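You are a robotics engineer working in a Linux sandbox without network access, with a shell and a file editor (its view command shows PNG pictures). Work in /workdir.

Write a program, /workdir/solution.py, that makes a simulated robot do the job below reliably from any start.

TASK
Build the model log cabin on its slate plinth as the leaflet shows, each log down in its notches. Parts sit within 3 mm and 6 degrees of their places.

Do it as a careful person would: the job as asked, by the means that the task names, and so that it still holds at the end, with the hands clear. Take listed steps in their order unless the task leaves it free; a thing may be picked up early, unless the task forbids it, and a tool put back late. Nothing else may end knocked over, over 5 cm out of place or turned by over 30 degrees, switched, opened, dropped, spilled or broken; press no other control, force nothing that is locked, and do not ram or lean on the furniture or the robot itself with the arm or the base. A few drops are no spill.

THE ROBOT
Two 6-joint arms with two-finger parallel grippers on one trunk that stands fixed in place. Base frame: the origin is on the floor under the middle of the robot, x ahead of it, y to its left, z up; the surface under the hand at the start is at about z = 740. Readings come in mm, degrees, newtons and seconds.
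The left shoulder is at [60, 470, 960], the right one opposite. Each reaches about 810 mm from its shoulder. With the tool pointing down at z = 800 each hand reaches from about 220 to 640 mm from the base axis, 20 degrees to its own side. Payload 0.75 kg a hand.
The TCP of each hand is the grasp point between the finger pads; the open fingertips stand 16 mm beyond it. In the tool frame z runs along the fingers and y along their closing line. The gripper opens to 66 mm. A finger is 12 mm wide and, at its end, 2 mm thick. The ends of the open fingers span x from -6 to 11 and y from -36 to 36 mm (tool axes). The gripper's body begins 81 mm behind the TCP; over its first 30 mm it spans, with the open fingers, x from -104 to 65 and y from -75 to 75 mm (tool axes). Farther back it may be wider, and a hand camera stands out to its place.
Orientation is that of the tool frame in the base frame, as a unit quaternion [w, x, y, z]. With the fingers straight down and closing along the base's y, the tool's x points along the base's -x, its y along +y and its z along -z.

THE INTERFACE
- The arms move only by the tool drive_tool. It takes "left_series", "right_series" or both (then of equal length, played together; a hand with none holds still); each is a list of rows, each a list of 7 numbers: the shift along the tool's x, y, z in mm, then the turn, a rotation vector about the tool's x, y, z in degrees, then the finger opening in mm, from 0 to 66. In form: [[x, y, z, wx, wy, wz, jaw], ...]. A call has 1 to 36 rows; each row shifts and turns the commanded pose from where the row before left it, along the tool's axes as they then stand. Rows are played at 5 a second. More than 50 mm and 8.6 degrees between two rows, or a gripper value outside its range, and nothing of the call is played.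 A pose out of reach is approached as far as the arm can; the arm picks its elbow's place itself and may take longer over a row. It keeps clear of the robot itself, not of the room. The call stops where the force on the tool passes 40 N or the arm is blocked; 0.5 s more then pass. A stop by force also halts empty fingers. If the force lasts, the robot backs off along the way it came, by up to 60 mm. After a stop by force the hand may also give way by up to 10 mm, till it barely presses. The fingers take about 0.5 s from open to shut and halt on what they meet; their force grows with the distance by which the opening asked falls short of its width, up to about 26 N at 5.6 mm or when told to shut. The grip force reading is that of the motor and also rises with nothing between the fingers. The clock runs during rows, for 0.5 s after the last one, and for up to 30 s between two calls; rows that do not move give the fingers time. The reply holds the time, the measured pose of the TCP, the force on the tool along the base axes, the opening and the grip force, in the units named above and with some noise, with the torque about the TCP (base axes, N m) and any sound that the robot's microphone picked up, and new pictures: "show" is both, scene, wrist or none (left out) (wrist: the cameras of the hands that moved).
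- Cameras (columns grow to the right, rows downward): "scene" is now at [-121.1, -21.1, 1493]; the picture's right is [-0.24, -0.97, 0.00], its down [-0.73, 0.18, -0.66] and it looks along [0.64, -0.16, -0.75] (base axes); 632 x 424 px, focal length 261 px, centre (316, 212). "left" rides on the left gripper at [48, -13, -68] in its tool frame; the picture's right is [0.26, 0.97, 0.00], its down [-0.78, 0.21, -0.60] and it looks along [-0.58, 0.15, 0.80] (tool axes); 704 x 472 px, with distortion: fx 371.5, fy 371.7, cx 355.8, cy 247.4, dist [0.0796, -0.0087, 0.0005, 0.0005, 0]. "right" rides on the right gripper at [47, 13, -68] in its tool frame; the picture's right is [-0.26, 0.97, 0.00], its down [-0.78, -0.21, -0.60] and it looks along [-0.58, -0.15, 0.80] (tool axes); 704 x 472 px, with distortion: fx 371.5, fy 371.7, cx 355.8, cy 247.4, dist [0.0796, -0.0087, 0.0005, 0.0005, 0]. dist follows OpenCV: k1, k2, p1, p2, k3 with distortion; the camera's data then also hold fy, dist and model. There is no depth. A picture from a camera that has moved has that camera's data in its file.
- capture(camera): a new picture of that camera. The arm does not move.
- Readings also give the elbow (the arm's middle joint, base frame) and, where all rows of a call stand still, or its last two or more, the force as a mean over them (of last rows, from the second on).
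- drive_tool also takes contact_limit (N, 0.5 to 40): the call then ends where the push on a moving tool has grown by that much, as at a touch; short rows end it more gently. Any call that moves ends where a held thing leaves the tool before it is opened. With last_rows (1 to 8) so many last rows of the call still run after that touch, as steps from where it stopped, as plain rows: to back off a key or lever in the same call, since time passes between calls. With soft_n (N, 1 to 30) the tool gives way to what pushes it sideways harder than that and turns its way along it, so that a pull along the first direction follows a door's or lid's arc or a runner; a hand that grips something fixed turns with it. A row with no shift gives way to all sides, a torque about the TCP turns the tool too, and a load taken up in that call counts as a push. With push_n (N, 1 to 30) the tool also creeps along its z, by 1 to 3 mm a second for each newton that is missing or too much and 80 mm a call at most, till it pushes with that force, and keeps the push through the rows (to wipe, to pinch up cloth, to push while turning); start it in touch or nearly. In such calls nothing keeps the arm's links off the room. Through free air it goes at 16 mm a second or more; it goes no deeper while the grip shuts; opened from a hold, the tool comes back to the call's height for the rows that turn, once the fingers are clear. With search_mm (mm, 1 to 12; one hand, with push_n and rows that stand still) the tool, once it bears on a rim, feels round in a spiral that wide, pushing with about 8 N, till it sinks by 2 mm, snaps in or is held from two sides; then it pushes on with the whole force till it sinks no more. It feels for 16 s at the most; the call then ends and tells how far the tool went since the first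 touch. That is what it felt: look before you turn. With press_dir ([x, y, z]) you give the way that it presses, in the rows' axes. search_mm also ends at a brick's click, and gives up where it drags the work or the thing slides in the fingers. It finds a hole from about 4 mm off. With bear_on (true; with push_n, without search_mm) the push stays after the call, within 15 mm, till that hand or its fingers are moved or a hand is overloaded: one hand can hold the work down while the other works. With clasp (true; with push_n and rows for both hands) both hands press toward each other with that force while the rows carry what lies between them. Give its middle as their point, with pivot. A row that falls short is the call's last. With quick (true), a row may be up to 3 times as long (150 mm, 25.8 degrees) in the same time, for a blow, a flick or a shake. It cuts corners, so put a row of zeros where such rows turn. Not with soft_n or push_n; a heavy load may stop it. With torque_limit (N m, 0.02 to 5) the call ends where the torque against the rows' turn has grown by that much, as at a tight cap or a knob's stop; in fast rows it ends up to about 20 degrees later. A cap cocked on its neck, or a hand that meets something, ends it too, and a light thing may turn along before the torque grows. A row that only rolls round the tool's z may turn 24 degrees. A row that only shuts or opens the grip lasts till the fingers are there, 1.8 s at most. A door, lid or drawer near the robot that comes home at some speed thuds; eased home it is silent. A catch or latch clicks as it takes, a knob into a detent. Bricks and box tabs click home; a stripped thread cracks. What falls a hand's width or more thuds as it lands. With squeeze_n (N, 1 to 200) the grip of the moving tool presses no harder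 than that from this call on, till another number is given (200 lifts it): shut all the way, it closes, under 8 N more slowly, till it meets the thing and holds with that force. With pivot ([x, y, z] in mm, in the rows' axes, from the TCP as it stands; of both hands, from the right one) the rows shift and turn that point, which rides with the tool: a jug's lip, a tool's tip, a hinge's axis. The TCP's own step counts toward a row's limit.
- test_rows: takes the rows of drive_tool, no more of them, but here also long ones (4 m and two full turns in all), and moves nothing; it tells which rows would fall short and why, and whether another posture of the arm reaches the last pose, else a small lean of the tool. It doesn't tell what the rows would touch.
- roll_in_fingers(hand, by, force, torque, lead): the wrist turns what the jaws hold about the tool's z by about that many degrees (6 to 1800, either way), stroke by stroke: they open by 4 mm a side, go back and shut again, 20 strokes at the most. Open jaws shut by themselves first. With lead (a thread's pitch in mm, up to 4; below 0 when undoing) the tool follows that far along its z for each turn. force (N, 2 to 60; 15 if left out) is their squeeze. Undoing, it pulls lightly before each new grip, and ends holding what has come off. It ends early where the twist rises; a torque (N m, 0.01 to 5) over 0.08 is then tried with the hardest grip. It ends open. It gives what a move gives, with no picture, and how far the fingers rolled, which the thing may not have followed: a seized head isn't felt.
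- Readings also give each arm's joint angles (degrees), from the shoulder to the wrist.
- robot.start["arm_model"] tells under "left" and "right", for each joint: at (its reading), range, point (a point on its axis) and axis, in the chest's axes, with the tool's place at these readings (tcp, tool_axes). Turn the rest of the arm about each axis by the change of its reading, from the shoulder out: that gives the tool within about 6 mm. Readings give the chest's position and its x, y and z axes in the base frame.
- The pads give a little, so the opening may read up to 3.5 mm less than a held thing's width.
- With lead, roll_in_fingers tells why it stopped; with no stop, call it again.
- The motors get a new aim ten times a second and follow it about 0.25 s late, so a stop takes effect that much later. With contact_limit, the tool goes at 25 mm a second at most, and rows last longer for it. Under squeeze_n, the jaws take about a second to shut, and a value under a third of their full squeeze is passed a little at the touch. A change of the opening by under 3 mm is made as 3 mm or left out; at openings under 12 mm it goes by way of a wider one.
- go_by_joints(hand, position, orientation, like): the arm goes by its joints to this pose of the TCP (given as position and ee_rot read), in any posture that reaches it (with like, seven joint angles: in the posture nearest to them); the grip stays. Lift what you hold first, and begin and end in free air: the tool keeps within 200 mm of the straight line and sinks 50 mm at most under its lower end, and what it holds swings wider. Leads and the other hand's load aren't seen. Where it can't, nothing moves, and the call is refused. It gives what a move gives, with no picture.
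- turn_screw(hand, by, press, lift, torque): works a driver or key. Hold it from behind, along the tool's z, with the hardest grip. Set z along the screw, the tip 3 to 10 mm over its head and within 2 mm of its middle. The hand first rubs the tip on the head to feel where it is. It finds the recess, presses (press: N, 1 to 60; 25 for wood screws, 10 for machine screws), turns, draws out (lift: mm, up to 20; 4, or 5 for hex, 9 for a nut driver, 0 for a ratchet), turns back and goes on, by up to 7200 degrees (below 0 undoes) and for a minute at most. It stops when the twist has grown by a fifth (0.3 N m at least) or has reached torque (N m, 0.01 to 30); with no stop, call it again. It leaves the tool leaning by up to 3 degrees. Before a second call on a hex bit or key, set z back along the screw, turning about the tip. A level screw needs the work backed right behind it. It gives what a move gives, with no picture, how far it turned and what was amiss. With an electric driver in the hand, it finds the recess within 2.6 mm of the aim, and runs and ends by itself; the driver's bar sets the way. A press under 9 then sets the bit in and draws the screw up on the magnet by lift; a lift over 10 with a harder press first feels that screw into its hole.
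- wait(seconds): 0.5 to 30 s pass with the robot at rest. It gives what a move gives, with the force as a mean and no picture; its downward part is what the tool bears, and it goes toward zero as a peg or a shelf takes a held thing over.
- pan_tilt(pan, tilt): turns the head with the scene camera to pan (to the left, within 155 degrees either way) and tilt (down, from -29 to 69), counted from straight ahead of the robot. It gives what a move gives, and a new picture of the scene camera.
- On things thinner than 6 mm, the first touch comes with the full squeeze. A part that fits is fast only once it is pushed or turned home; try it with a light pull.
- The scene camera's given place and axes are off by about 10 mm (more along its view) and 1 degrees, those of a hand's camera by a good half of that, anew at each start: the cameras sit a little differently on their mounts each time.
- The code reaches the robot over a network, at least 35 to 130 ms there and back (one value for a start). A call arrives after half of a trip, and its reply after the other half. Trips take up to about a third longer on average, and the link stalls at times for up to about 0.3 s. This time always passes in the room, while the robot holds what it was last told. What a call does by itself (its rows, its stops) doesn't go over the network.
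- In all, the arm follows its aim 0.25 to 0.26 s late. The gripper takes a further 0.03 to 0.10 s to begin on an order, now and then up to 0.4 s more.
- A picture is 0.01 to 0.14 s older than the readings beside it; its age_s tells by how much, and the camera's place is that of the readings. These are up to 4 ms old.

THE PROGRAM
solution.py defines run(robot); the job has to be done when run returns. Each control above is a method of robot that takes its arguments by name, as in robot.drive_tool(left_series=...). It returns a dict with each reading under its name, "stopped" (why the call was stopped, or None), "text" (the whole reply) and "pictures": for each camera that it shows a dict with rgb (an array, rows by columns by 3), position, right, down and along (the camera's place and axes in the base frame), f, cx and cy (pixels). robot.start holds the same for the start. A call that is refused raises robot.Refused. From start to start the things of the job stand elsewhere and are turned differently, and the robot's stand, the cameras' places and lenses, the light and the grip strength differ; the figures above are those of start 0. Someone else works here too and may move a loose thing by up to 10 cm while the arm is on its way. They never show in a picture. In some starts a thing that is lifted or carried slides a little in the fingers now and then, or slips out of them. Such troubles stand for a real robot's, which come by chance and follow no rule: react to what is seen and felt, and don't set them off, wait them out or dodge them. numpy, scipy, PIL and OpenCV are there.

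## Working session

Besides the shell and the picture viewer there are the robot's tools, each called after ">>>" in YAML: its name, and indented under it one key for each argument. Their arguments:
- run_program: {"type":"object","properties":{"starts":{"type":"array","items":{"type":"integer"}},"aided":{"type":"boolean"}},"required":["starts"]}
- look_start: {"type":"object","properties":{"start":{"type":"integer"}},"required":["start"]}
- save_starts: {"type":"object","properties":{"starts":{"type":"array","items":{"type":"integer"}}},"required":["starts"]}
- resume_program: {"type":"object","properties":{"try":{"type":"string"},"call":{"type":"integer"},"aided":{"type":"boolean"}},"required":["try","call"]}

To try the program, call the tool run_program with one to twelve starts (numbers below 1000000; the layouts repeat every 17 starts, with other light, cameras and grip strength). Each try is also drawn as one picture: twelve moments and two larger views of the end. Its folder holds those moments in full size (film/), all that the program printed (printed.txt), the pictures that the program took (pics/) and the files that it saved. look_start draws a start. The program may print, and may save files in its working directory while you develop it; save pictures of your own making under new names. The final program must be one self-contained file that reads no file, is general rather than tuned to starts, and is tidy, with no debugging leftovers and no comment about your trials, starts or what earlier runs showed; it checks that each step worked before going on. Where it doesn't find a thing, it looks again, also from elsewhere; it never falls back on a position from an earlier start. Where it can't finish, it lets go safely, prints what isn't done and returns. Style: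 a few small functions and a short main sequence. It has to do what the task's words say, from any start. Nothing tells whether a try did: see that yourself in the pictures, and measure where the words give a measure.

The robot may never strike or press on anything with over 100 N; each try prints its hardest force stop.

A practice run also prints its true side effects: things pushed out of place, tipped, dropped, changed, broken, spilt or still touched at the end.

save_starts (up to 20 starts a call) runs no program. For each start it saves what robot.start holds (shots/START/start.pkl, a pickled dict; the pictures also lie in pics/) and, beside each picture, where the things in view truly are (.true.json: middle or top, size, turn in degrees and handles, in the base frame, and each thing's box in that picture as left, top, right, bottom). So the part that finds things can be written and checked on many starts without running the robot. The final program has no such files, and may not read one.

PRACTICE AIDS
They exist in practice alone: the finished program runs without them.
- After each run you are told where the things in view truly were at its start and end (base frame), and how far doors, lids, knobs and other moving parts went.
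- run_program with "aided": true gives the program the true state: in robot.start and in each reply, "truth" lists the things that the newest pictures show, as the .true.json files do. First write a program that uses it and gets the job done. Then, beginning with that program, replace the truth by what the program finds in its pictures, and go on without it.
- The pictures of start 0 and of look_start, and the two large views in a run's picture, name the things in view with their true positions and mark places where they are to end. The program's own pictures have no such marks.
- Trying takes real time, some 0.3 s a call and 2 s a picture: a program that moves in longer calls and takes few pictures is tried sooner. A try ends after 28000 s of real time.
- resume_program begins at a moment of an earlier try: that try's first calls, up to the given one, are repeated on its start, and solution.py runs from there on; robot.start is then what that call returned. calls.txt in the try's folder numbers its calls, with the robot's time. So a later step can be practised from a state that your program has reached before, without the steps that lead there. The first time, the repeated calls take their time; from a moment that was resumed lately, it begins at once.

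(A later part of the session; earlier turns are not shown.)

```bash
cd /workdir/src; cat a_geometry.py b_parts.py c_arm.py
```

```text
"""Builds the model log cabin from the parts on the table, guided by the hand cameras. Units: mm and degrees."""
import itertools
from collections import namedtuple
from functools import cached_property

import cv2
import numpy as np
from numpy.linalg import inv, norm
from scipy.linalg import block_diag
from scipy.spatial import ConvexHull
from scipy.spatial.distance import cdist
from scipy.spatial.transform import Rotation

X, Y, Z = np.eye(3)


class Failed(Exception):
    """A step did not work."""


# ---------------------------------------------------------------- geometry

def unit(v):
    return v / np.maximum(norm(v, axis=-1, keepdims=True), 1e-9)


def rot(v):
    return Rotation.from_rotvec(np.radians(v)).as_matrix()


def pose(p=(0, 0, 0), R=np.eye(3)):
    T = np.zeros(np.broadcast_shapes(np.shape(p)[:-1], R.shape[:-2]) + (4, 4))
    T[..., :3, :3], T[..., :3, 3], T[..., 3, 3] = R, p, 1
    return T


def turn(v):
    return pose(R=rot(v))


def apply(T, p):
    return np.asarray(p) @ np.swapaxes(T[..., :3, :3], -1, -2) + (T[..., None, :3, 3] if np.ndim(p) > 1 else T[..., :3, 3])


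def nudge(T, d):
    """T shifted by d[:3] and turned by d[3:6] about its own origin."""
    return pose(T[..., :3, 3] + d[..., :3], rot(d[..., 3:6]) @ T[..., :3, :3])


def offset(A, B):
    """The nudge that takes B to A."""
    R = A[..., :3, :3] @ np.swapaxes(B[..., :3, :3], -1, -2)
    return np.concatenate([A[..., :3, 3] - B[..., :3, 3], Rotation.from_matrix(R).as_rotvec(degrees=True)], -1)


# ---------------------------------------------------------------- the kit

TABLE, TRAY_TOP = 740., 749.3
WOOD, TRAY, LOG, SLATE, WHITE, PAPER, GREY, PALE, RED, GREEN, GOLD, BLUE, BLACK, MASK = range(14)
# For each paint: log(red / green), log(green / blue), the spread of these, and its usual brightness.
PAINT = np.array([[.22, .32, .06, 150], [.17, .26, .06, 130], [.48, .33, .09, 130], [-.05, .03, .05, 105],
                  [.02, .03, .05, 200], [.02, .01, .05, 210], [-.02, -.04, .05, 100], [-.02, -.02, .05, 130],
                  [.72, .17, .13, 90], [-.3, .25, .1, 85], [.2, 1., .3, 140], [-.4, -.55, .25, 80],
                  [.02, .03, .15, 35], [.02, .03, .15, 35]], np.float32)
PAD = np.array([3.3, 0, 9.])  # where a part sits between the fingers, in the tool frame


class Shape:
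    """A union of painted convex pieces, each given by its corners."""

    def __init__(self, pieces):
        self.pieces = [(paint, ConvexHull(corners)) for paint, corners in pieces]
        self.paints = np.array([paint for paint, _ in pieces])
        self.corners = np.vstack([corners for _, corners in pieces])
        self.low, self.high = self.corners.min(0), self.corners.max(0)
        self.faces = [h.equations[np.unique(h.equations.round(3) + 0., axis=0, return_index=True)[1]]
                      for _, h in self.pieces]
        self.starts = np.cumsum([0] + [len(f) for f in self.faces[:-1]])
        self.planes = np.vstack(self.faces).astype(np.float32)

    def distances(self, p):
        """How far the points lie outside each piece."""
        return np.maximum.reduceat(p @ self.planes[:, :3].T + self.planes[:, 3], self.starts, 1)

    def paint_at(self, p):
        d = self.distances(p)
        return np.where(d.min(1) < 1e-3, self.paints[d.argmin(1)], -1)

    @cached_property
    def edges(self):
        """Points along the edges that can show, and the edges' directions there."""
        points, ways = [], []
        for (_, hull), faces in zip(self.pieces, self.faces):
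            on = np.abs(hull.points @ faces[:, :3].T + faces[:, 3]) < 1e-3
            for i, j in zip(*np.nonzero(np.triu(on.T.astype(int) @ on, 1) > 1)):
                a, b = max(itertools.combinations(hull.points[on[:, i] & on[:, j]], 2), key=lambda e: norm(e[0] - e[1]))
                n = int(min(norm(b - a) / 2 + .4, 12 + norm(b - a) / 8))
                points += [a + (b - a) * (s + .5) / n for s in range(n)]
                ways += [unit(b - a)] * n
        points, ways = np.array(points), np.array(ways)
        side = .2 * unit(np.cross(ways, [.31, .57, .76]))
        ring = np.array([self.paint_at(points + np.cos(t) * side + np.sin(t) * np.cross(ways, side))
                         for t in np.arange(24) * np.pi / 12])
        air = (ring < 0).sum(0)
        shows = (air > 0) & ((air != 12) | (np.where(ring < 0, 99, ring).min(0) != ring.max(0)))
        return points[shows], ways[shows]

    @cached_property
    def skin(self):
        """Points spread over the surface in random order, with their normals and paints."""
        rng = np.random.default_rng(0)
        corners = np.vstack([h.points[h.simplices] for _, h in self.pieces])
        normals = np.vstack([h.equations[:, :3] for _, h in self.pieces])
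        paints = np.concatenate([[paint] * len(h.simplices) for paint, h in self.pieces])
        area = norm(np.cross(corners[:, 1] - corners[:, 0], corners[:, 2] - corners[:, 0]), axis=1)
        share = area / np.sqrt(np.bincount(paints, area)[paints]) * (paints != MASK)
        k = rng.choice(len(area), 4000, p=share / share.sum())
        points = np.einsum('nk,nkc->nc', rng.dirichlet([.7] * 3, len(k)), corners[k])
        bare = np.flatnonzero(self.paint_at(points + .3 * normals[k]) < 0)[:600]
        return points[bare], normals[k[bare]], paints[k[bare]]

    def cast(self, T, rays):
        """Depth, paint and normal of the first surface on each ray; T is the pose in the camera's frame."""
        normals = (self.planes[:, :3] @ T[:3, :3].T).astype(np.float32)
        slope = rays.astype(np.float32) @ normals.T + np.float32(1e-12)
        t = (normals @ T[:3, 3] - self.planes[:, 3]).astype(np.float32) / slope
        front = np.where(slope < 0, t, -np.inf)
        enter = np.maximum.reduceat(front, self.starts, 1)
        leave = np.minimum.reduceat(np.where(slope < 0, np.inf, t), self.starts, 1)
        enter[(enter > leave) | (enter < 0)] = np.inf
        depth = enter.min(1)
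        return depth, self.paints[enter.argmin(1)], normals[(front == depth[:, None]).argmax(1)]


class Kind(Shape):
    """A sort of thing: how many there are, the paint it is spotted by, the ways it can rest (as turns), the turns that
    leave it looking the same, how it can be gripped, and how deep it goes into its seat."""

    def __init__(self, name, count, paint, pieces, rests=(), alike=(), grips=(), entry=0):
        super().__init__(pieces)
        self.name, self.count, self.paint, self.grips, self.entry = name, count, paint, grips, entry
        self.rests, self.alike, self.area = rot([0 * Z, *rests]), turn([0 * Z, *alike]), ConvexHull(self.corners).area


Grip = namedtuple('Grip', 'tool squared width cost spare')


def grips(points, width, leans, about=(0, 0, 0), cants=(0,), cost=0., spare=False):
    """Tool poses in a part's frame: from above and closing along y, then turned by about. The tool leans about its
    closing line and cants across it. A spare grip leaves room for the other hand to take the part."""
    def tool(point, lean, cant, spin):
        return pose(point, rot(about) @ rot(lean * Y) @ rot(cant * X) @ rot(spin * Z) @ rot(180 * Y)) @ pose(-PAD)
    return [Grip(tool(point, lean, cant, spin), tool(point, lean, 0, spin), width, cost + abs(cant) / 4, spare)
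            for point in points for lean in leans for cant in cants for spin in (0, 180)]


def box(x, y, z):
    return np.array(list(itertools.product(*[v if np.ndim(v) else (-v, v) for v in (x, y, z)])), float)


def lathe(radii, heights):
    return np.array([(r * np.cos(t), r * np.sin(t), z) for r, z in np.broadcast(radii, heights)
                     for t in np.arange(12) * np.pi / 6])


def frame(paint, outer, inner, z, at=(0, 0, 0)):
    walls = box(outer[0], (inner[1], outer[1]), z), box((inner[0], outer[0]), inner[1], z)
    return [(paint, wall * [s, s, 1] + at) for wall in walls for s in (1, -1)]


def between_notches(half, notch):
    return (-half, -notch - 10.6), (10.6 - notch, notch - 10.6), (notch + 10.6, half)


def log(half, notch, at=(0, 0, 0)):
    ribs = [np.vstack([box(x, 8.85, [s * 5.]), box(x, 4.5, [s * 9.35])])
            for x in between_notches(half, notch) for s in (1, -1)]
    return [(LOG, piece + at) for piece in [np.vstack([box(half, 9.85, 4), box(half, 8.85, 5)]), *ribs]]


def log_kind(name, count, half, notch):
    holds = [grip for x in (0, notch - 21, 21 - notch) for roll in (0, 45, 90, 135)
             for grip in grips([x * X], 18.7 if roll == 90 else 19.7, range(-30, 31, 15), roll * X, range(-16, 17, 8),
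                               cost=3. * (x != 0), spare=x != 0)]
    return Kind(name, count, LOG, log(half, notch), [45 * X, 90 * X, 135 * X], [180 * X, 180 * Y, 180 * Z], holds, 9)


def gable():
    feet = [box(x, 9.65, (0, 4.3)) for x in between_notches(62.5, 40.15)]
    side = np.vstack([box([10.8], 9.65, (4.3, 44.7)), box([62.5], 9.65, (4.3, 13.5))])
    return [(LOG, piece) for piece in [box(10.8, 9.65, (4.3, 28.9)), side, side * [-1, 1, 1], *feet]]


def roof():
    side = np.vstack([box(90.2, [0], (43.9, 47.9)), box(90.2, [70.2], [4.3]), box(90.2, [68.5], [0])])
    return [(GREY, side), (GREY, side * [1, -1, 1]), (RED, box((-90, 31.8), 5.7, (43.9, 62.8))),
            (PALE, box(11.5, 11.5, (38, 48.9)) + 52 * X), *frame(PALE, (16.1, 16.1), (11.5, 11.5), (38, 60.8), 52 * X)]


def flagpole():
    bands = (WHITE, 0, 92.1), (GOLD, 92.1, 103.7), (BLUE, 103.7, 116.3), (WHITE, 116.3, 124)
    ball = np.radians(range(-75, 76, 30))
    return [(paint, lathe(4.15, z)) for paint, *z in bands] + [(GOLD, lathe(4.9 * np.cos(ball), 126.9 + 4.9 * np.sin(ball)))]


def plinth():
    return [(SLATE, box(120, (-107.2, 82.6), (3.5, 16.2))), *log(80, 58, (0, 40.15, SILL)), *log(80, 58, (0, -40.15, SILL)),
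            (WHITE, lathe(11.2, (16.2, 34.8)) + SOCKET), (BLACK, lathe(4.4, (34, 34.82)) + SOCKET),
            *frame(WHITE, (21.5, 7.7), (17.5, 3.5), (16.2, 26.6), SLOT), (WHITE, box(21.4, (-80.6, -66.4), (16.2, 21.6)))]


def finger(side, gap=0):
    def section(z, back, strut):
        middle, half, face = 3.61 - .077 * (16 - z), 4.8 + .282 * (16 - z), .1 * (15 - z)
        return box((middle + strut * half, middle + strut * (half - 9.6)), (face, back), [z])
    struts = [(BLACK, np.vstack([section(z, back, s) for z, back in ((15.64, 2.1), (-29.85, 21.75), (-42, 26.2))]))
              for s in (1, -1)]
    knuckle = np.vstack([box((-x, x), (2, 28), [z]) for x, z in ((21, -36), (30, -46), (34, -55), (34, -66), (28, -82))])
    return [(paint, (piece + gap / 2 * Y) * [1, side, 1]) for paint, piece in [*struts, (MASK, knuckle)]]


# The plinth's frame lies on the table under the middle of the cabin; the door faces -y.
SILL, COURSE, SOCKET, SLOT = 16.65, 10., np.array([-97.1, -84.4, 0]), np.array([0, -58.7, 0])
PLINTH = Kind('plinth', 1, SLATE, plinth())
LEAFLET = Kind('leaflet', 1, PAPER, [(PAPER, np.vstack([box((0, 3), 210, [0]), box((90, 93), 210, [285])])),
                                     (MASK, np.vstack([box((3, 130), 205, [0]), box([93], 205, [280])]))])
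BOARD = Kind('tray', 2, TRAY, [(TRAY, box(160, 146, (0, TRAY_TOP - TABLE)))])
LONG = log_kind('long log', 7, 80, 58)
SHORT = log_kind('short log', 6, 62.5, 40.15)
GABLE = Kind('gable', 2, LOG, gable(), [90 * X], [180 * Z], entry=9,
             grips=grips([19 * Z], 19.3, range(-30, 31, 15))
             + grips([(32, 0, 17), (-32, 0, 17)], 19.3, range(0, 360, 30), cost=2, spare=True)
             + grips([14.5 * Z], 28.9, (0,), 90 * X, cost=2, spare=True))
ROOF = Kind('roof', 1, RED, roof(), entry=20, grips=grips([(2, 0, 54)], 11.4, range(-30, 31, 15)))
DOOR = Kind('door', 1, GREEN, [(GREEN, box(16.7, 2.86, (0, 57.5))), (WHITE, box(9.3, 2.9, (35, 51)))], [90 * X], [180 * Z],
            entry=11, grips=grips([48 * Z], 33.4, range(-60, 61, 10), 90 * Z, spare=True)
            + grips([50 * Z], 5.7, range(-60, 61, 20), spare=True)
            + grips([12 * Z], 5.7, range(90, 271, 30), cost=2, spare=True))
CHIMNEY = Kind('chimney', 1, RED, [(RED, box(10.9, 10.9, (0, 43.5))), (WHITE, box(13, 13, (43.5, 47)))], [87 * X],
               [a * Z for a in (90, 180, 270)], entry=12,
               grips=grips([44 * Z], 26, range(-75, 76, 15), spare=True)
               + grips([10 * Z], 21.8, range(90, 271, 30), cost=2, spare=True))
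FLAGPOLE = Kind('flagpole', 1, BLUE, flagpole(), [90 * X], [a * Z for a in range(20, 360, 20)], entry=19,
                grips=grips([70 * Z, 108 * Z], 8.2, range(0, 136, 15), spare=True))
STANDS = {DOOR: Kind('door holder', 0, WOOD, frame(MASK, (22.8, 8.7), (19, 5), (0, 10.2))),
          FLAGPOLE: Kind('pole holder', 0, WOOD, frame(MASK, (14, 14), (5, 5), (0, 19.5)))}
KINDS = [PLINTH, LEAFLET, ROOF, CHIMNEY, DOOR, FLAGPOLE, GABLE, LONG, SHORT, BOARD]
FINGERS = {side: Shape(finger(side)) for side in (1, -1)}
PALM = Shape([(MASK, box(38, 75, (-112, -81))), (MASK, box((-104, 65), 32, (-230, -81)))])


def leaflet_steps():
    """The parts in the leaflet's order, each with its pose in the plinth's frame."""
    steps = []
    for course in (1, 3, 5):
        steps += [(SHORT, pose((x, 0, SILL + course * COURSE), rot(90 * Z))) for x in (58, -58)]
        steps += [(LONG, pose((0, y, SILL + (course + 1) * COURSE))) for y in (40.15, -40.15)]
    eaves = SILL + 6 * COURSE + .7
    return steps + [(DOOR, pose(SLOT + 16.2 * Z)), *[(GABLE, pose((x, 0, eaves), rot(90 * Z))) for x in (58, -58)],
                    (LONG, pose((eaves + 33.9) * Z)), (ROOF, pose((eaves + 7.4) * Z)),
                    (CHIMNEY, pose((52, 0, eaves + 56.3))), (FLAGPOLE, pose(SOCKET + 16.2 * Z))]


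# ---------------------------------------------------------------- the arms

LOWEST, HIGHEST = np.array([-170, -60, 18, -165, 12, -168]), np.array([170, 76, 160, 165, 120, 168])
BACKLASH = np.array([.5, .7, .5, .25, .12, .25])  # what a joint's aim must move before the joint turns back
FINE = np.array([.1, .2, .2, .2, .2, .4])  # smaller errors are not worth turning a joint back for
BODY = np.array([(x, y, -99, 23) for x in (-20, 20) for y in range(-58, 59, 29)]
                + [(50, -8, -76, 24), (50, 8, -76, 24), (-50, 0, -112, 35), (-78, 0, -108, 35), (-70, 0, -140, 35),
                   (0, 0, -135, 48), (0, 0, -170, 48), (0, 0, -205, 45)])


def hand_balls(gap):
    """Balls (x, y, z, radius) in the tool frame that cover the hand."""
    balls = []
    for back in (1.2, 4, 8, 13, 20, 29, 40, 54, 70, 86):
        radius, half = min(1.05 + .215 * back, 14), 5.5 + .282 * back
        balls += [(3.3 - .05 * back + x * (half - .8 * radius), y * (gap / 2 + radius), 16 - back, radius)
                  for x in (-1, 0, 1) for y in (-1, 1)]
    return np.vstack([balls, BODY])


def strain(q):
    """What a posture costs: more near full stretch or a straight wrist, infinite beyond the joints' ranges."""
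    cost = (np.maximum(55 - q[..., 2], 0) / 15) ** 2 + (np.maximum(30 - q[..., 4], 0) / 15) ** 2 + (q[..., 5] / 160) ** 6
    return np.where(((q > LOWEST) & (q < HIGHEST)).all(-1), cost, np.inf)


class Arm:
    """One arm. q holds the joint angles as read and aim as commanded; error is what the pictures have taught about
    the arm's base, the zeros of its joints and the camera's mount."""

    def __init__(self, robot, name):
        self.robot, self.name = robot, name
        model = robot.start['arm_model'][name]
        points = np.vstack([np.array(model['point'])[[1, 3, 5]], model['tcp']])
        self.shoulder = points[0] + robot.start['chest position']
        self.lengths = norm(np.diff(points, axis=0), axis=1)
        self.error, self.trim = np.zeros(18), np.eye(4)
        self.load = self.hold = self.grip = None
        self.jaw, self.way = 66., np.zeros(6)
        self.read(robot.start)
        self.aim, self.goal = self.q, self.pose
        self.mount = inv(self.pose) @ camera_pose(robot.start['pictures'][name])
        self.balance = wood_balance([robot.start['pictures'][name]])
        self.home = self.ik(pose((340, .68 * self.shoulder[1], 980), rot(180 * Y)))

    def elbow_and_wrist(self, q):
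        a = np.radians(q)[..., None]
        out = np.cos(a[..., 0, :]) * X + np.sin(a[..., 0, :]) * Y
        upper, fore = (np.sin(t) * out + np.cos(t) * Z for t in (a[..., 1, :], a[..., 1, :] + a[..., 2, :]))
        elbow = self.shoulder + self.lengths[0] * upper
        return elbow, elbow + self.lengths[1] * fore

    def fk(self, q):
        wrist = Rotation.from_euler('XYX', q[..., 3:], degrees=True).as_matrix()
        R = rot(q[..., :1] * Z) @ rot((q[..., 1:2] + q[..., 2:3] - 90) * Y) @ wrist @ rot(90 * Y)
        return pose(self.elbow_and_wrist(q)[1] + self.lengths[2] * R[..., 2], R)

    def ik(self, T):
        upper, fore, hand = self.lengths
        w = T[..., :3, 3] - hand * T[..., :3, 2] - self.shoulder
        bend = np.arccos(np.clip(((w ** 2).sum(-1) - upper ** 2 - fore ** 2) / (2 * upper * fore), -1, 1))
        lean = np.arctan2(norm(w[..., :2], axis=-1), w[..., 2]) - np.arctan2(fore * np.sin(bend), upper + fore * np.cos(bend))
        q = np.degrees(np.stack([np.arctan2(w[..., 1], w[..., 0]), lean, bend], -1))
        R = rot((90 - q[..., 1:2] - q[..., 2:]) * Y) @ rot(-q[..., :1] * Z) @ T[..., :3, :3] @ rot(-90 * Y)
        wrist = [np.arctan2(R[..., 1, 0], -R[..., 2, 0]), np.arccos(np.clip(R[..., 0, 0], -1, 1)),
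                 np.arctan2(R[..., 0, 1], R[..., 0, 2])]
        return np.concatenate([q, np.degrees(np.stack(wrist, -1))], -1)

    def base(self, error):
        return nudge(pose(self.shoulder), error) @ pose(-self.shoulder)

    def camera(self, q, error):
        return self.base(error) @ self.fk(q + error[..., 6:12]) @ nudge(np.eye(4), error[..., 12:]) @ self.mount

    def tool(self, q):
        """Where the tool truly is at these readings."""
        return self.trim @ self.base(self.error) @ self.fk(q + self.error[6:12])

    def solve(self, T):
        """The readings at which the tool truly is at T."""
        return self.ik(inv(self.trim @ self.base(self.error)) @ T) - self.error[6:12]

    @property
    def eye(self):
        return nudge(np.eye(4), self.error[12:]) @ self.mount

    @property
    def pose(self):
        return self.tool(self.q)

    def balls(self, q, gap, loaded=False):
        """Centres, for each posture, and radii of balls that cover the hand, the forearm and maybe the load."""
        hand = hand_balls(gap)
        if loaded and self.load:
            hand = np.vstack([hand, np.c_[apply(self.hold, self.load.kind.skin[0][:150]), np.full(150, 2)]])
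        forearm = np.linspace(*self.elbow_and_wrist(q), 7, axis=-2)[..., 1:-1, :]
        return np.concatenate([apply(self.tool(q), hand[:, :3]), forearm], -2), np.r_[hand[:, 3], [40] * 5]

    def read(self, reply):
        facing = Rotation.from_quat(np.roll(reply[self.name + '_ee_rot'], -1)).as_matrix()
        self.q = self.ik(pose(reply[self.name + '_position'], facing))
        self.gap = reply[self.name + '_finger_gap']
        if self.load:
            self.load.T = self.pose @ self.hold

    def ramp(self, postures, stride=40):
        """Steps, each short enough for one row, from the present aim through these postures."""
        path = []
        for a, b in zip([self.aim, *postures], postures):
            T = self.fk(np.linspace(a, b, 11))
            step = 10 * norm(offset(T[1:], T[:-1]).reshape(-1, 2, 3), axis=2).max(0)
            path += list(np.linspace(a, b, 2 + int(max(step[0] / stride, step[1] / 8, np.abs(b - a).max() / 10)))[1:])
        return path

    def rows(self, path):
        T = self.fk(np.array([self.aim, *path]))
        steps = offset(inv(T[:-1]) @ T[1:], np.eye(4)).round(5)
        return {self.name + '_series': np.c_[steps, np.full(len(path), self.jaw)].tolist()}

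    def play(self, path):
        """Drives along a path of postures."""
        for first in range(0, len(path), 36):
            leg, before = path[first:first + 36], self.q
            reply = self.robot.drive_tool(**self.rows(leg))
            self.read(reply)
            moved = self.q - before if len(leg) < 5 else leg[-1] - leg[-4]
            self.way = np.where(np.abs(moved) > .08, np.sign(moved), self.way)
            self.aim = self.q if reply['stopped'] else leg[-1]
            if reply['stopped']:
                raise Failed(f'the {self.name} arm stopped: {reply["stopped"]}')

    def move(self, postures, stride=40):
        self.play(self.ramp(postures, stride) + [postures[-1]])
        self.goal = self.tool(postures[-1])

    def set_jaw(self, gap):
        self.jaw = float(np.clip(gap, 0, 66))
        self.play([self.aim] * 2)

    def allows(self, postures):
        """Whether the robot would go through these postures without meeting itself."""
        path = self.ramp(postures)
        return not any('fall short' in key for key in self.robot.test_rows(**self.rows(path[::-len(path) // 30][::-1])))

    def creep(self, goal, point=PAD):
        """One short step to the goal that also makes up for what friction has left undone, as far as possible with
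        the wrist. Returns how far the given point of the tool then is off."""
        here = self.pose @ pose(point)
        weight = np.array([1, 1, .3, .3, .3, 1])
        slopes = offset(self.tool(self.q + .01 * np.eye(6)) @ pose(point), here) * 100 * weight
        stiff = np.where(np.abs(self.solve(self.goal) - self.q) > .3, .01, [25, 6, 6, .01, .01, .01])
        undone = np.linalg.solve(slopes @ slopes.T + np.diag(stiff), slopes @ (weight * offset(self.goal @ pose(point), here)))
        onward = self.solve(goal) - self.solve(self.goal)
        step = onward + undone * np.where(np.abs(undone) > 2.5 * FINE, .9, .6)
        back = (step * self.way < 0) & (np.abs(onward + undone) > FINE)
        self.way = np.where(back, -self.way, self.way)
        self.goal = goal
        self.play(self.ramp([self.aim + step + back * self.way * BACKLASH], 12))
        return offset(self.pose @ pose(point), goal @ pose(point))
```

```bash
cd /workdir/src; cat d_pictures.py e_bench.py
```

```text
# ---------------------------------------------------------------- pictures

TINTS = unit(np.exp(PAINT[:, [0, 0, 1]] * [1, 0, -1]))
STEADY = [.5, .5, .5, .15, .15, .15]  # how far a calibrated camera may be from where it is reckoned
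ARM_DOUBT = [15, 15, 15, 1, 1, 1, .1, 3, 3, 3, 3, 3, .3, .3, .3, .4, .4, .3]
RANDOM = np.random.default_rng(0)


class Thing:
    """Something on the table, at pose T."""

    def __init__(self, kind, T):
        self.kind, self.T, self.error = kind, T, np.zeros(6)

    @property
    def middle(self):
        return apply(self.T, (self.kind.low + self.kind.high) / 2)

    def distance(self, points, far=60):
        """How far the points are from it; beyond far, only roughly."""
        p = apply(inv(self.T), points).astype(np.float32)
        d = np.maximum(self.kind.low - p, p - self.kind.high).max(-1)
        d[d < far] = np.maximum(d[d < far], self.kind.distances(p[d < far]).min(1))
        return d


def camera_pose(picture):
    axes = np.array([picture['right'], picture['down'], picture['along']]).T
    return pose(picture['position'], Rotation.from_matrix(axes).as_matrix())


def hues(rgb):
    level = np.log(np.maximum(rgb, 0) + 4)
    return level[..., :2] - level[..., 1:]


def wood_balance(pictures):
    """Gains for red, green and blue that give the table its usual colour."""
    rgb = np.vstack([cv2.blur(p['rgb'].astype(np.float32), (3, 3))[::2, ::2] for p in pictures])
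    rgb = rgb[(rgb[..., 0] > 70) & (rgb[..., 0] < 245)]
    hue, mode = hues(rgb), np.array([.23, .35])
    for radius in (.12, .1, .08, .06, .05, .04, .04, .04):
        wood = norm(hue - mode, axis=1) < radius
        mode = hue[wood].mean(0)
    gains = np.exp([PAINT[WOOD, 0] - mode[0], 0, mode[1] - PAINT[WOOD, 1]])
    return (gains * PAINT[WOOD, 3] / np.median(rgb[wood, 0] * gains[0])).astype(np.float32)


def cast(scene, rays):
    """Depth, paint and normal of what the rays meet first among (shape, pose in the camera's frame) pairs."""
    depth, paint, normal = np.full(len(rays), 1e4), np.full(len(rays), WOOD), np.zeros((len(rays), 3))
    for shape, T in scene:
        corners = apply(T, shape.corners)
        flat = corners[:, :2] / np.maximum(corners[:, 2:], .1)
        k = np.flatnonzero(((rays[:, :2] > flat.min(0)) & (rays[:, :2] < flat.max(0))).all(1))
        if len(k) and corners[:, 2].max() > 5:
            d, m, n = shape.cast(T, rays[k])
            nearer = d < depth[k]
            depth[k[nearer]], paint[k[nearer]], normal[k[nearer]] = d[nearer], m[nearer], n[nearer]
    return depth, paint, normal


class View:
    """A hand camera's picture without its distortion and colour cast. error is how far the camera was from where it
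    is reckoned, and by how many pixels outlines look swollen."""

    def __init__(self, picture, arm, other):
        self.arm, self.q, self.tool, self.load, self.error = arm, arm.q, arm.pose, arm.load, np.zeros(7)
        self.f, self.centre = np.array([picture['f'], picture['fy']]), np.array([picture['cx'], picture['cy']]) - .5
        self.size = picture['rgb'].shape[1::-1]
        K = np.c_[np.diag([*self.f, 0])[:, :2], [*self.centre, 1]]
        maps = cv2.initUndistortRectifyMap(K, np.array(picture['dist']), None, K, self.size, cv2.CV_32F)
        self.rgb = cv2.remap(picture['rgb'] * arm.balance, *maps, cv2.INTER_CUBIC, borderMode=cv2.BORDER_REPLICATE)
        inside = cv2.remap(np.ones(self.size[::-1], np.uint8), *maps, cv2.INTER_NEAREST)
        self.valid = cv2.erode(inside, np.ones((9, 9)), borderValue=0) > 0
        self.fingers, self.neighbour = ([Thing(FINGERS[s], a.pose @ pose(s * a.gap / 2 * Y)) for s in FINGERS]
                                        for a in (arm, other))
        self.neighbour.append(Thing(PALM, other.pose))

    @property
    def T(self):
        return nudge(self.arm.camera(self.q, self.arm.error), self.error)

    def rides(self, thing):
        return thing is self.load or thing in self.fingers

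    def scene(self, things):
        """Shape and pose in the camera's frame for these things and for the hands."""
        into = inv(self.T), inv(self.tool @ self.arm.eye)
        return {t: (t.kind, into[self.rides(t)] @ t.T) for t in [*things, *self.fingers, *self.neighbour]}

    def pixels(self, p):
        return p[..., :2] / np.maximum(p[..., 2:], 1e-3) * self.f + self.centre

    def rays(self, uv):
        return np.c_[(uv - self.centre) / self.f, np.ones(len(uv))]

    def at(self, image, uv):
        """Looks pixels up in an image that covers the picture at any scale."""
        k = np.clip((uv + .5) * (image.shape[1] / self.size[0]), 0, [image.shape[1] - 1, image.shape[0] - 1]).astype(int)
        return image[k[..., 1], k[..., 0]]

    @cached_property
    def likeness(self):
        """For each pixel, at half scale, the paints that it could show, as bits."""
        rgb = cv2.resize(cv2.GaussianBlur(self.rgb, (0, 0), .8), None, fx=.5, fy=.5, interpolation=cv2.INTER_AREA)
        off = norm(hues(rgb)[..., None, :] - PAINT[:, :2], axis=-1) / PAINT[:, 2]
        cost = off ** 2 / 2 + 2 * np.log(PAINT[:, 2])
        light = rgb.max(2, keepdims=True) / PAINT[:, 3]
        like = (cost < cost[..., :BLACK].min(2, keepdims=True) + 1.5) & (off < 4) & (light > .25)
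        like[..., TRAY] &= (cost[..., TRAY] < cost[..., WOOD]) & (light[..., TRAY] < 1.3)
        like[..., [WHITE, PAPER]] &= light[..., [WHITE, PAPER]] > .6
        like[..., [SLATE, GREY]] &= light[..., [SLATE, GREY]] < 1.5
        like[..., BLACK] = light[..., BLACK] < 2
        return like @ (1 << np.arange(len(PAINT)))

    def outline(self, thing, scene):
        """Where the thing's edges should show: points in the camera's frame, outward normals in the picture, and the
        paints inside and outside."""
        shape, T = scene[thing]
        points, ways = apply(T, shape.edges[0]), shape.edges[1] @ T[:3, :3].T
        k = np.flatnonzero((points[:, 2] > 20) & (points[:, 2] < 520) & self.at(self.valid, self.pixels(points)))
        k = k[cast(scene.values() if len(k) else [], points[k] / points[k, 2:])[0] > points[k, 2] - .5]
        points, uv = points[k], self.pixels(points[k])
        along = self.pixels(points + ways[k]) - uv
        out = unit(along[:, ::-1] * [1, -1])
        probes = cast(scene.values() if len(k) else [], self.rays(np.vstack([uv + s * out for s in (-.3, .3, -2.5, 2.5)])))
        depth, paint, normal = (np.array(np.split(a, 4)) for a in probes)
        same = paint[0] == paint[1]
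        level = (normal[[0, 0, 1]] * normal[[1, 2, 3]]).sum(2) > .8
        faint = same & (level[0] & (np.abs(depth[0] - depth[1]) < 4) | ~level[1] | ~level[2])
        good = (~faint & (paint[:2] == paint[2:]).all(0) & (paint != MASK).all(0)
                & (norm(along, axis=1) * points[:, 2] > .3 * self.f[0]))
        flip = depth[1] < depth[0]
        out[flip] *= -1
        return points[good], out[good], *np.where(flip, paint[1::-1], paint[:2])[:, good]

    def edges(self, uv, out, inner, outer, reach):
        """The best edges between these paints along each normal: offsets in pixels and merits from 0 to 1."""
        steps = np.arange(-reach - 4, reach + 5.)
        line, across = uv[:, None] + steps[:, None] * out[:, None], out[:, None, ::-1] * [1, -1]
        rgb = sum(cv2.remap(self.rgb, (line + s * across).astype(np.float32), None, cv2.INTER_LINEAR,
                            borderMode=cv2.BORDER_REPLICATE) for s in (-1.3, 0, 1.3)) / 3
        tint = TINTS[inner] - TINTS[outer] * (TINTS[inner] * TINTS[outer]).sum(1, keepdims=True)
        by_hue = ((norm(tint, axis=1) > .08) & (inner != BLACK) & (outer != BLACK))[:, None]
        axis = np.where(by_hue, tint / np.maximum((tint ** 2).sum(1, keepdims=True), 1e-6), 3 ** -.5)
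        signal = np.einsum('nsc,nc->ns', rgb, axis)
        inside, outside = (rgb[:, :-6] + rgb[:, 1:-5]) / 2, (rgb[:, 5:-1] + rgb[:, 6:]) / 2
        light = np.maximum(norm(inside, axis=2), norm(outside, axis=2) * ~by_hue)
        drop, contrast = signal[:, 2:-4] - signal[:, 4:-2], np.log(PAINT[inner, 3:] / PAINT[outer, 3:])
        drop = np.where(by_hue, drop, np.where(np.abs(contrast) > .8, drop * np.sign(contrast), np.abs(drop)))
        strength = (np.maximum(drop, 0) / (light + 30) / np.where(by_hue, .25, .08)) ** 2
        like = [np.exp(-((hues(side) - PAINT[m, None, :2]) ** 2).sum(2) / (8 * PAINT[m, 2:3] ** 2))
                for side, m in ((inside, inner), (outside, outer))]
        left, middle, right = drop[:, :-2], drop[:, 1:-1], drop[:, 2:]
        peak = (middle > left) & (middle >= right)
        merit = (strength / (1 + strength) * like[0] * (.2 + .8 * like[1]))[:, 1:-1] * peak
        offsets = steps[4:-4] + peak * .5 * (left - right) / np.minimum(left - 2 * middle + right, -1e-6)
        best = np.argsort(-merit, axis=1)[:, :4]
        return np.take_along_axis(offsets, best, 1), np.take_along_axis(merit, best, 1)


class Sighting:
    """The edges found near a thing's outline in one view, and how the outline moves with each unknown."""

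    def __init__(self, view, thing, scene, reach):
        points, out, inner, outer = view.outline(thing, scene)
        self.view, self.thing, self.clear = view, thing, inner != outer
        if self.clear.sum() < 4:
            return
        self.offsets, self.merits = view.edges(view.pixels(points), out, inner, outer, reach)
        self.offsets -= view.error[6] * self.clear[:, None]
        camera = thing.T @ inv(scene[thing][1])
        slope = out * view.f / points[:, 2:]
        slope = np.c_[slope, -(slope * points[:, :2]).sum(1) / points[:, 2]] @ camera[:3, :3].T
        own, seen = (np.c_[slope, np.radians(np.cross(apply(camera, points) - T[:3, 3], slope))] for T in (thing.T, camera))
        self.slopes = {thing: own, view: np.c_[-seen * (not view.rides(thing)), self.clear]}

    def match(self, expected, width):
        """Blends the edges near the expected offsets; returns the offsets found and how sure each is."""
        weights = self.merits * np.exp(-(self.offsets - expected[:, None]) ** 2 / (2 * width ** 2))
        total = weights.sum(1)
        return (weights * self.offsets).sum(1) / (total + 1e-9), total / (total + .15)


def doubt(spread, axes=np.eye(3)):
    """The weight matrix for errors of this spread; the first six are shifts along and turns about these axes."""
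    into = np.eye(len(spread))
    into[:6, :6] = np.kron(np.eye(2), axes)
    return into @ np.diag(np.power(spread, -2.)) @ into.T


def fit(views, things, unknowns, passes, only=None):
    """Corrects the unknowns (things, views or arms, each with its doubt) so that the things' outlines fall on edges in
    the views. Each pass is a series of ever narrower search widths. Returns, for each thing, the share of its outline
    that was found and how many points that outline had."""
    ends = np.cumsum([len(u.error) for u in unknowns])
    columns = {u: np.arange(end - len(u.error), end) for u, end in zip(unknowns, ends)}
    for thing in things:
        thing.error = np.zeros(6)
    for widths in passes:
        sightings = sight(views, things, only or things, int(2.5 * widths[0] + 2))
        for s in sightings:
            used = [u for u in s.slopes if u in unknowns]
            s.columns = np.concatenate([np.zeros(0, int), *(columns[u] for u in used)])
            s.J = np.hstack([np.zeros((len(s.clear), 0)), *(s.slopes[u] for u in used)])
        step = solve_edges(sightings, block_diag(*unknowns.values()), np.concatenate([u.error for u in unknowns]), widths)
        for u in unknowns:
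            u.error = u.error + step[columns[u]]
            if isinstance(u, Thing):
                u.T = nudge(u.T, step[columns[u]])
    found = {thing: [] for thing in things}
    for s in sightings:
        found[s.thing] += list(s.match(s.J @ step[s.columns], 1.5)[1][s.clear])
    return {thing: (sum(sure) / max(len(sure), 1), len(sure)) for thing, sure in found.items()}


def sight(views, things, wanted, reach):
    sightings = []
    for view in views:
        scene, arm = view.scene(things), view.arm
        sway = 100 * offset(arm.camera(view.q, arm.error + .01 * np.eye(18)), arm.camera(view.q, arm.error))
        for s in (Sighting(view, thing, scene, reach) for thing in wanted):
            if s.clear.sum() >= 4:
                s.slopes[arm] = s.slopes[view][:, :6] @ sway.T
                sightings.append(s)
    return sightings


def solve_edges(sightings, prior, errors, widths):
    step = np.zeros(len(errors))
    for width in np.repeat(widths, 4):
        H, pull = prior.copy(), -prior @ errors
        for s in sightings:
            found, sure = s.match(s.J @ step[s.columns], width)
            weighted = s.J.T * sure * np.where(s.clear, 1, .3 * (width < 3)) / (2 * width) ** 2
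            H[np.ix_(s.columns, s.columns)] += weighted @ s.J
            pull[s.columns] += weighted @ found
        step = np.linalg.solve(H, pull)
    return step


def climb(score, poses, spreads):
    """Random search for the best-scoring pose, starting from these."""
    for spread in spreads:
        best = poses[np.argsort(-score(poses))[:8]]
        poses = np.concatenate([best, nudge(np.resize(best, (120, 4, 4)), RANDOM.normal(0, spread, (120, 6)))])
    return poses[score(poses).argmax()]


class Canvas:
    """A view's colours, set against what the known things would show there."""

    def __init__(self, view, things):
        self.view, self.T = view, view.T
        self.grid = np.dstack(np.meshgrid(*(np.arange(1.5, n, 4) for n in view.size)))
        self.rays = view.rays(self.grid.reshape(-1, 2))
        depth, paint, _ = cast(view.scene(things).values(), self.rays)
        self.depth = depth.reshape(self.grid.shape[:2]) * view.at(view.valid, self.grid)
        self.paint = paint.reshape(self.depth.shape)

    def add(self, thing):
        depth, paint, _ = cast([(thing.kind, inv(self.T) @ thing.T)], self.rays)
        nearer = depth < self.depth.ravel()
        self.depth.ravel()[nearer], self.paint.ravel()[nearer] = depth[nearer], paint[nearer]

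    def blobs(self, paint):
        """Patches of this paint over the work area that nothing known accounts for, each as rays in the base frame."""
        rays = self.rays @ self.T[:3, :3].T
        spots = self.spots(rays, TABLE + 30)
        ahead = (rays[:, 2] < -.2) & (spots[:, 0] > 170) & (spots[:, 0] < 800) & (np.abs(spots[:, 1]) < 850)
        known = cv2.dilate((self.paint == paint).astype(np.uint8), np.ones((3, 3))) > 0
        free = ~known & (self.depth > 110) & (self.paint != PAPER) & ahead.reshape(known.shape)
        count, labels = cv2.connectedComponents((free & self.view.at(self.view.likeness, self.grid) >> paint).astype(np.uint8), connectivity=4)
        return [rays[labels.ravel() == k] for k in 1 + np.argsort(-np.bincount(labels.ravel(), minlength=count)[1:])[:8]]

    def spots(self, rays, height):
        return self.T[:3, 3] + rays * ((height - self.T[2, 3]) / np.minimum(rays[..., 2], -1e-3))[..., None]

    def prospect(self, place):
        """How well the surroundings of a place show."""
        p = apply(inv(self.T), place + np.vstack([lathe(20, [0]), lathe(60, [0])]))
        return np.mean((self.view.at(self.depth, self.view.pixels(p)) > np.abs(p[:, 2] - 30)) * 100 / norm(p, axis=1))

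    def votes(self, kind, poses, count=90):
        """For each pose of the kind, how much of its surface shows in the right and in a wrong colour."""
        points, normals, paints = (a[:count] for a in kind.skin)
        T = inv(self.T) @ poses
        p = apply(T, points)
        uv = self.view.pixels(p)
        facing = np.maximum(-(unit(p) * (normals @ np.swapaxes(T[:, :3, :3], 1, 2))).sum(2), 0)
        facing *= (p[..., 2] > 10) & (p[..., 2] < self.view.at(self.depth, uv) + 6)
        right = self.view.at(self.view.likeness, uv) >> paints & 1
        return (facing * right * (self.view.at(self.paint, uv) != paints)).mean(1), (facing * (1 - right)).mean(1)


# ---------------------------------------------------------------- the bench: what is known, and moving about in it

ROOM = [Thing(Shape([(WOOD, box(2000, 2000, (0, TABLE)))]), np.eye(4)),
        Thing(Shape([(MASK, box((-400, 152), 800, (0, 835))),
                     *((MASK, lathe(r, (835, z)) + (60, y, 0)) for y in (470, -470) for r, z in ((104, 846), (66, 915)))]), np.eye(4))]
UNSEEN = Thing(Shape([(MASK, box(2000, 2000, (0, 880))), (MASK, box((560, 2000), 2000, (0, 1030)))]), np.eye(4))
GAZES = [(lean, rot(rot(way * Z) @ (lean * X)) @ rot(spin * Z) @ rot(180 * Y)) for spin in range(0, 360, 30)
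         for lean, way in [(0, 0), *itertools.product((20, 40), range(0, 360, 45))]]


class Bench:
    """The two arms and the things known to be on the table; built maps the parts in the cabin to their seats."""

    def __init__(self, robot):
        self.robot, self.arms = robot, [Arm(robot, 'right'), Arm(robot, 'left')]
        self.things, self.built, self.room = [], {}, [*ROOM, UNSEEN]

    def other(self, arm):
        return self.arms[arm is self.arms[0]]

    def all(self, kind):
        return [thing for thing in self.things if thing.kind is kind]

    def gaps(self, arm, q, jaw, loaded=False, ignore=()):
        """For each posture, how far the arm stays from each thing."""
        centres, radii = arm.balls(q, jaw, loaded)
        return np.stack([(thing.distance(centres, radii + 15) - radii).min(-1) for thing in self.things + self.room
                         if thing is not arm.load and thing not in ignore], -1)

    def leeway(self, arm, q):
        """For each posture, how far the arm and its load stay from the nearest thing or from the other arm."""
        other = self.other(arm)
        apart = between(*arm.balls(q, arm.jaw, True), *other.balls(other.q, other.gap, True))
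        return np.minimum(self.gaps(arm, q, arm.jaw, True).min(-1), apart)

    def route(self, arm, goal):
        """Postures that lead to the goal with room to spare, as low as may be."""
        up = np.array([0, -1, 0, 0, 1, 0])
        ways = [[arm.aim + rise * up, *by, goal + rise * up, goal] for by in ([], [arm.home]) for rise in (0, 5, 10, 16, 24, 34)]
        need = min(14, self.leeway(arm, np.array([arm.aim, goal])).min() - 1)
        for way in ways:
            if self.leeway(arm, np.array(arm.ramp(way, 15))).min() > need:
                return way
        raise Failed(f'no clear way for the {arm.name} arm')

    def travel(self, arm, goal):
        """Moves an arm to a posture; the other one goes home first if it is in the way."""
        other = self.other(arm)
        near = between(*arm.balls(np.linspace(arm.aim, goal, 8), 66), *other.balls(other.q, 66)).min() < 90
        if near and not other.load and norm(other.aim - other.home) > 1:
            other.move(self.route(other, other.home))
        arm.move(self.route(arm, goal))

    def snap(self, arm):
        reply = self.robot.capture(camera=arm.name)
        return View(reply['pictures'][arm.name], arm, self.other(arm))

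    def viewpoint(self, arm, target, distance, side):
        """The cost and posture of the best look at the target from that far, as nearly as may be from that side."""
        leans, turns = map(np.array, zip(*GAZES))
        sight_line = arm.eye[:3, :3] @ unit(np.array([0, -.27, 1]))
        q = arm.solve(pose(target - turns @ (arm.eye[:3, 3] + distance * sight_line), turns))
        cost = (strain(q) / 2 + leans / 25 + np.abs(q - arm.q).max(1) / 300
                + 25 * (1 + turns @ sight_line @ unit(np.asarray(side))))
        k = np.argsort(cost)[:80]
        cost[k] += 100 * (self.gaps(arm, q[k], 66, True).min(1) < 16)
        return cost[k].min(), q[k[cost[k].argmin()]]

    def look(self, target, distance, side, arms=None):
        """A list with one view of the target, or with none if no arm gets there."""
        (cost, q), arm = min(((self.viewpoint(a, target, distance, side), a) for a in arms or self.arms), key=lambda o: o[0][0])
        if cost > 100:
            return []
        arm.jaw = arm.jaw if arm.load else 66.
        self.travel(arm, q)
        return [self.snap(arm)]


def between(centres, radii, other_centres, other_radii):
    """The least distance between two sets of balls; the first may be a stack of sets."""
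    d = cdist(centres.reshape(-1, 3), other_centres) - other_radii
    return (d.min(1).reshape(centres.shape[:-1]) - radii).min(-1)


def side(bearing, slant=22):
    return rot(bearing * Z) @ rot(slant * Y) @ Z
```

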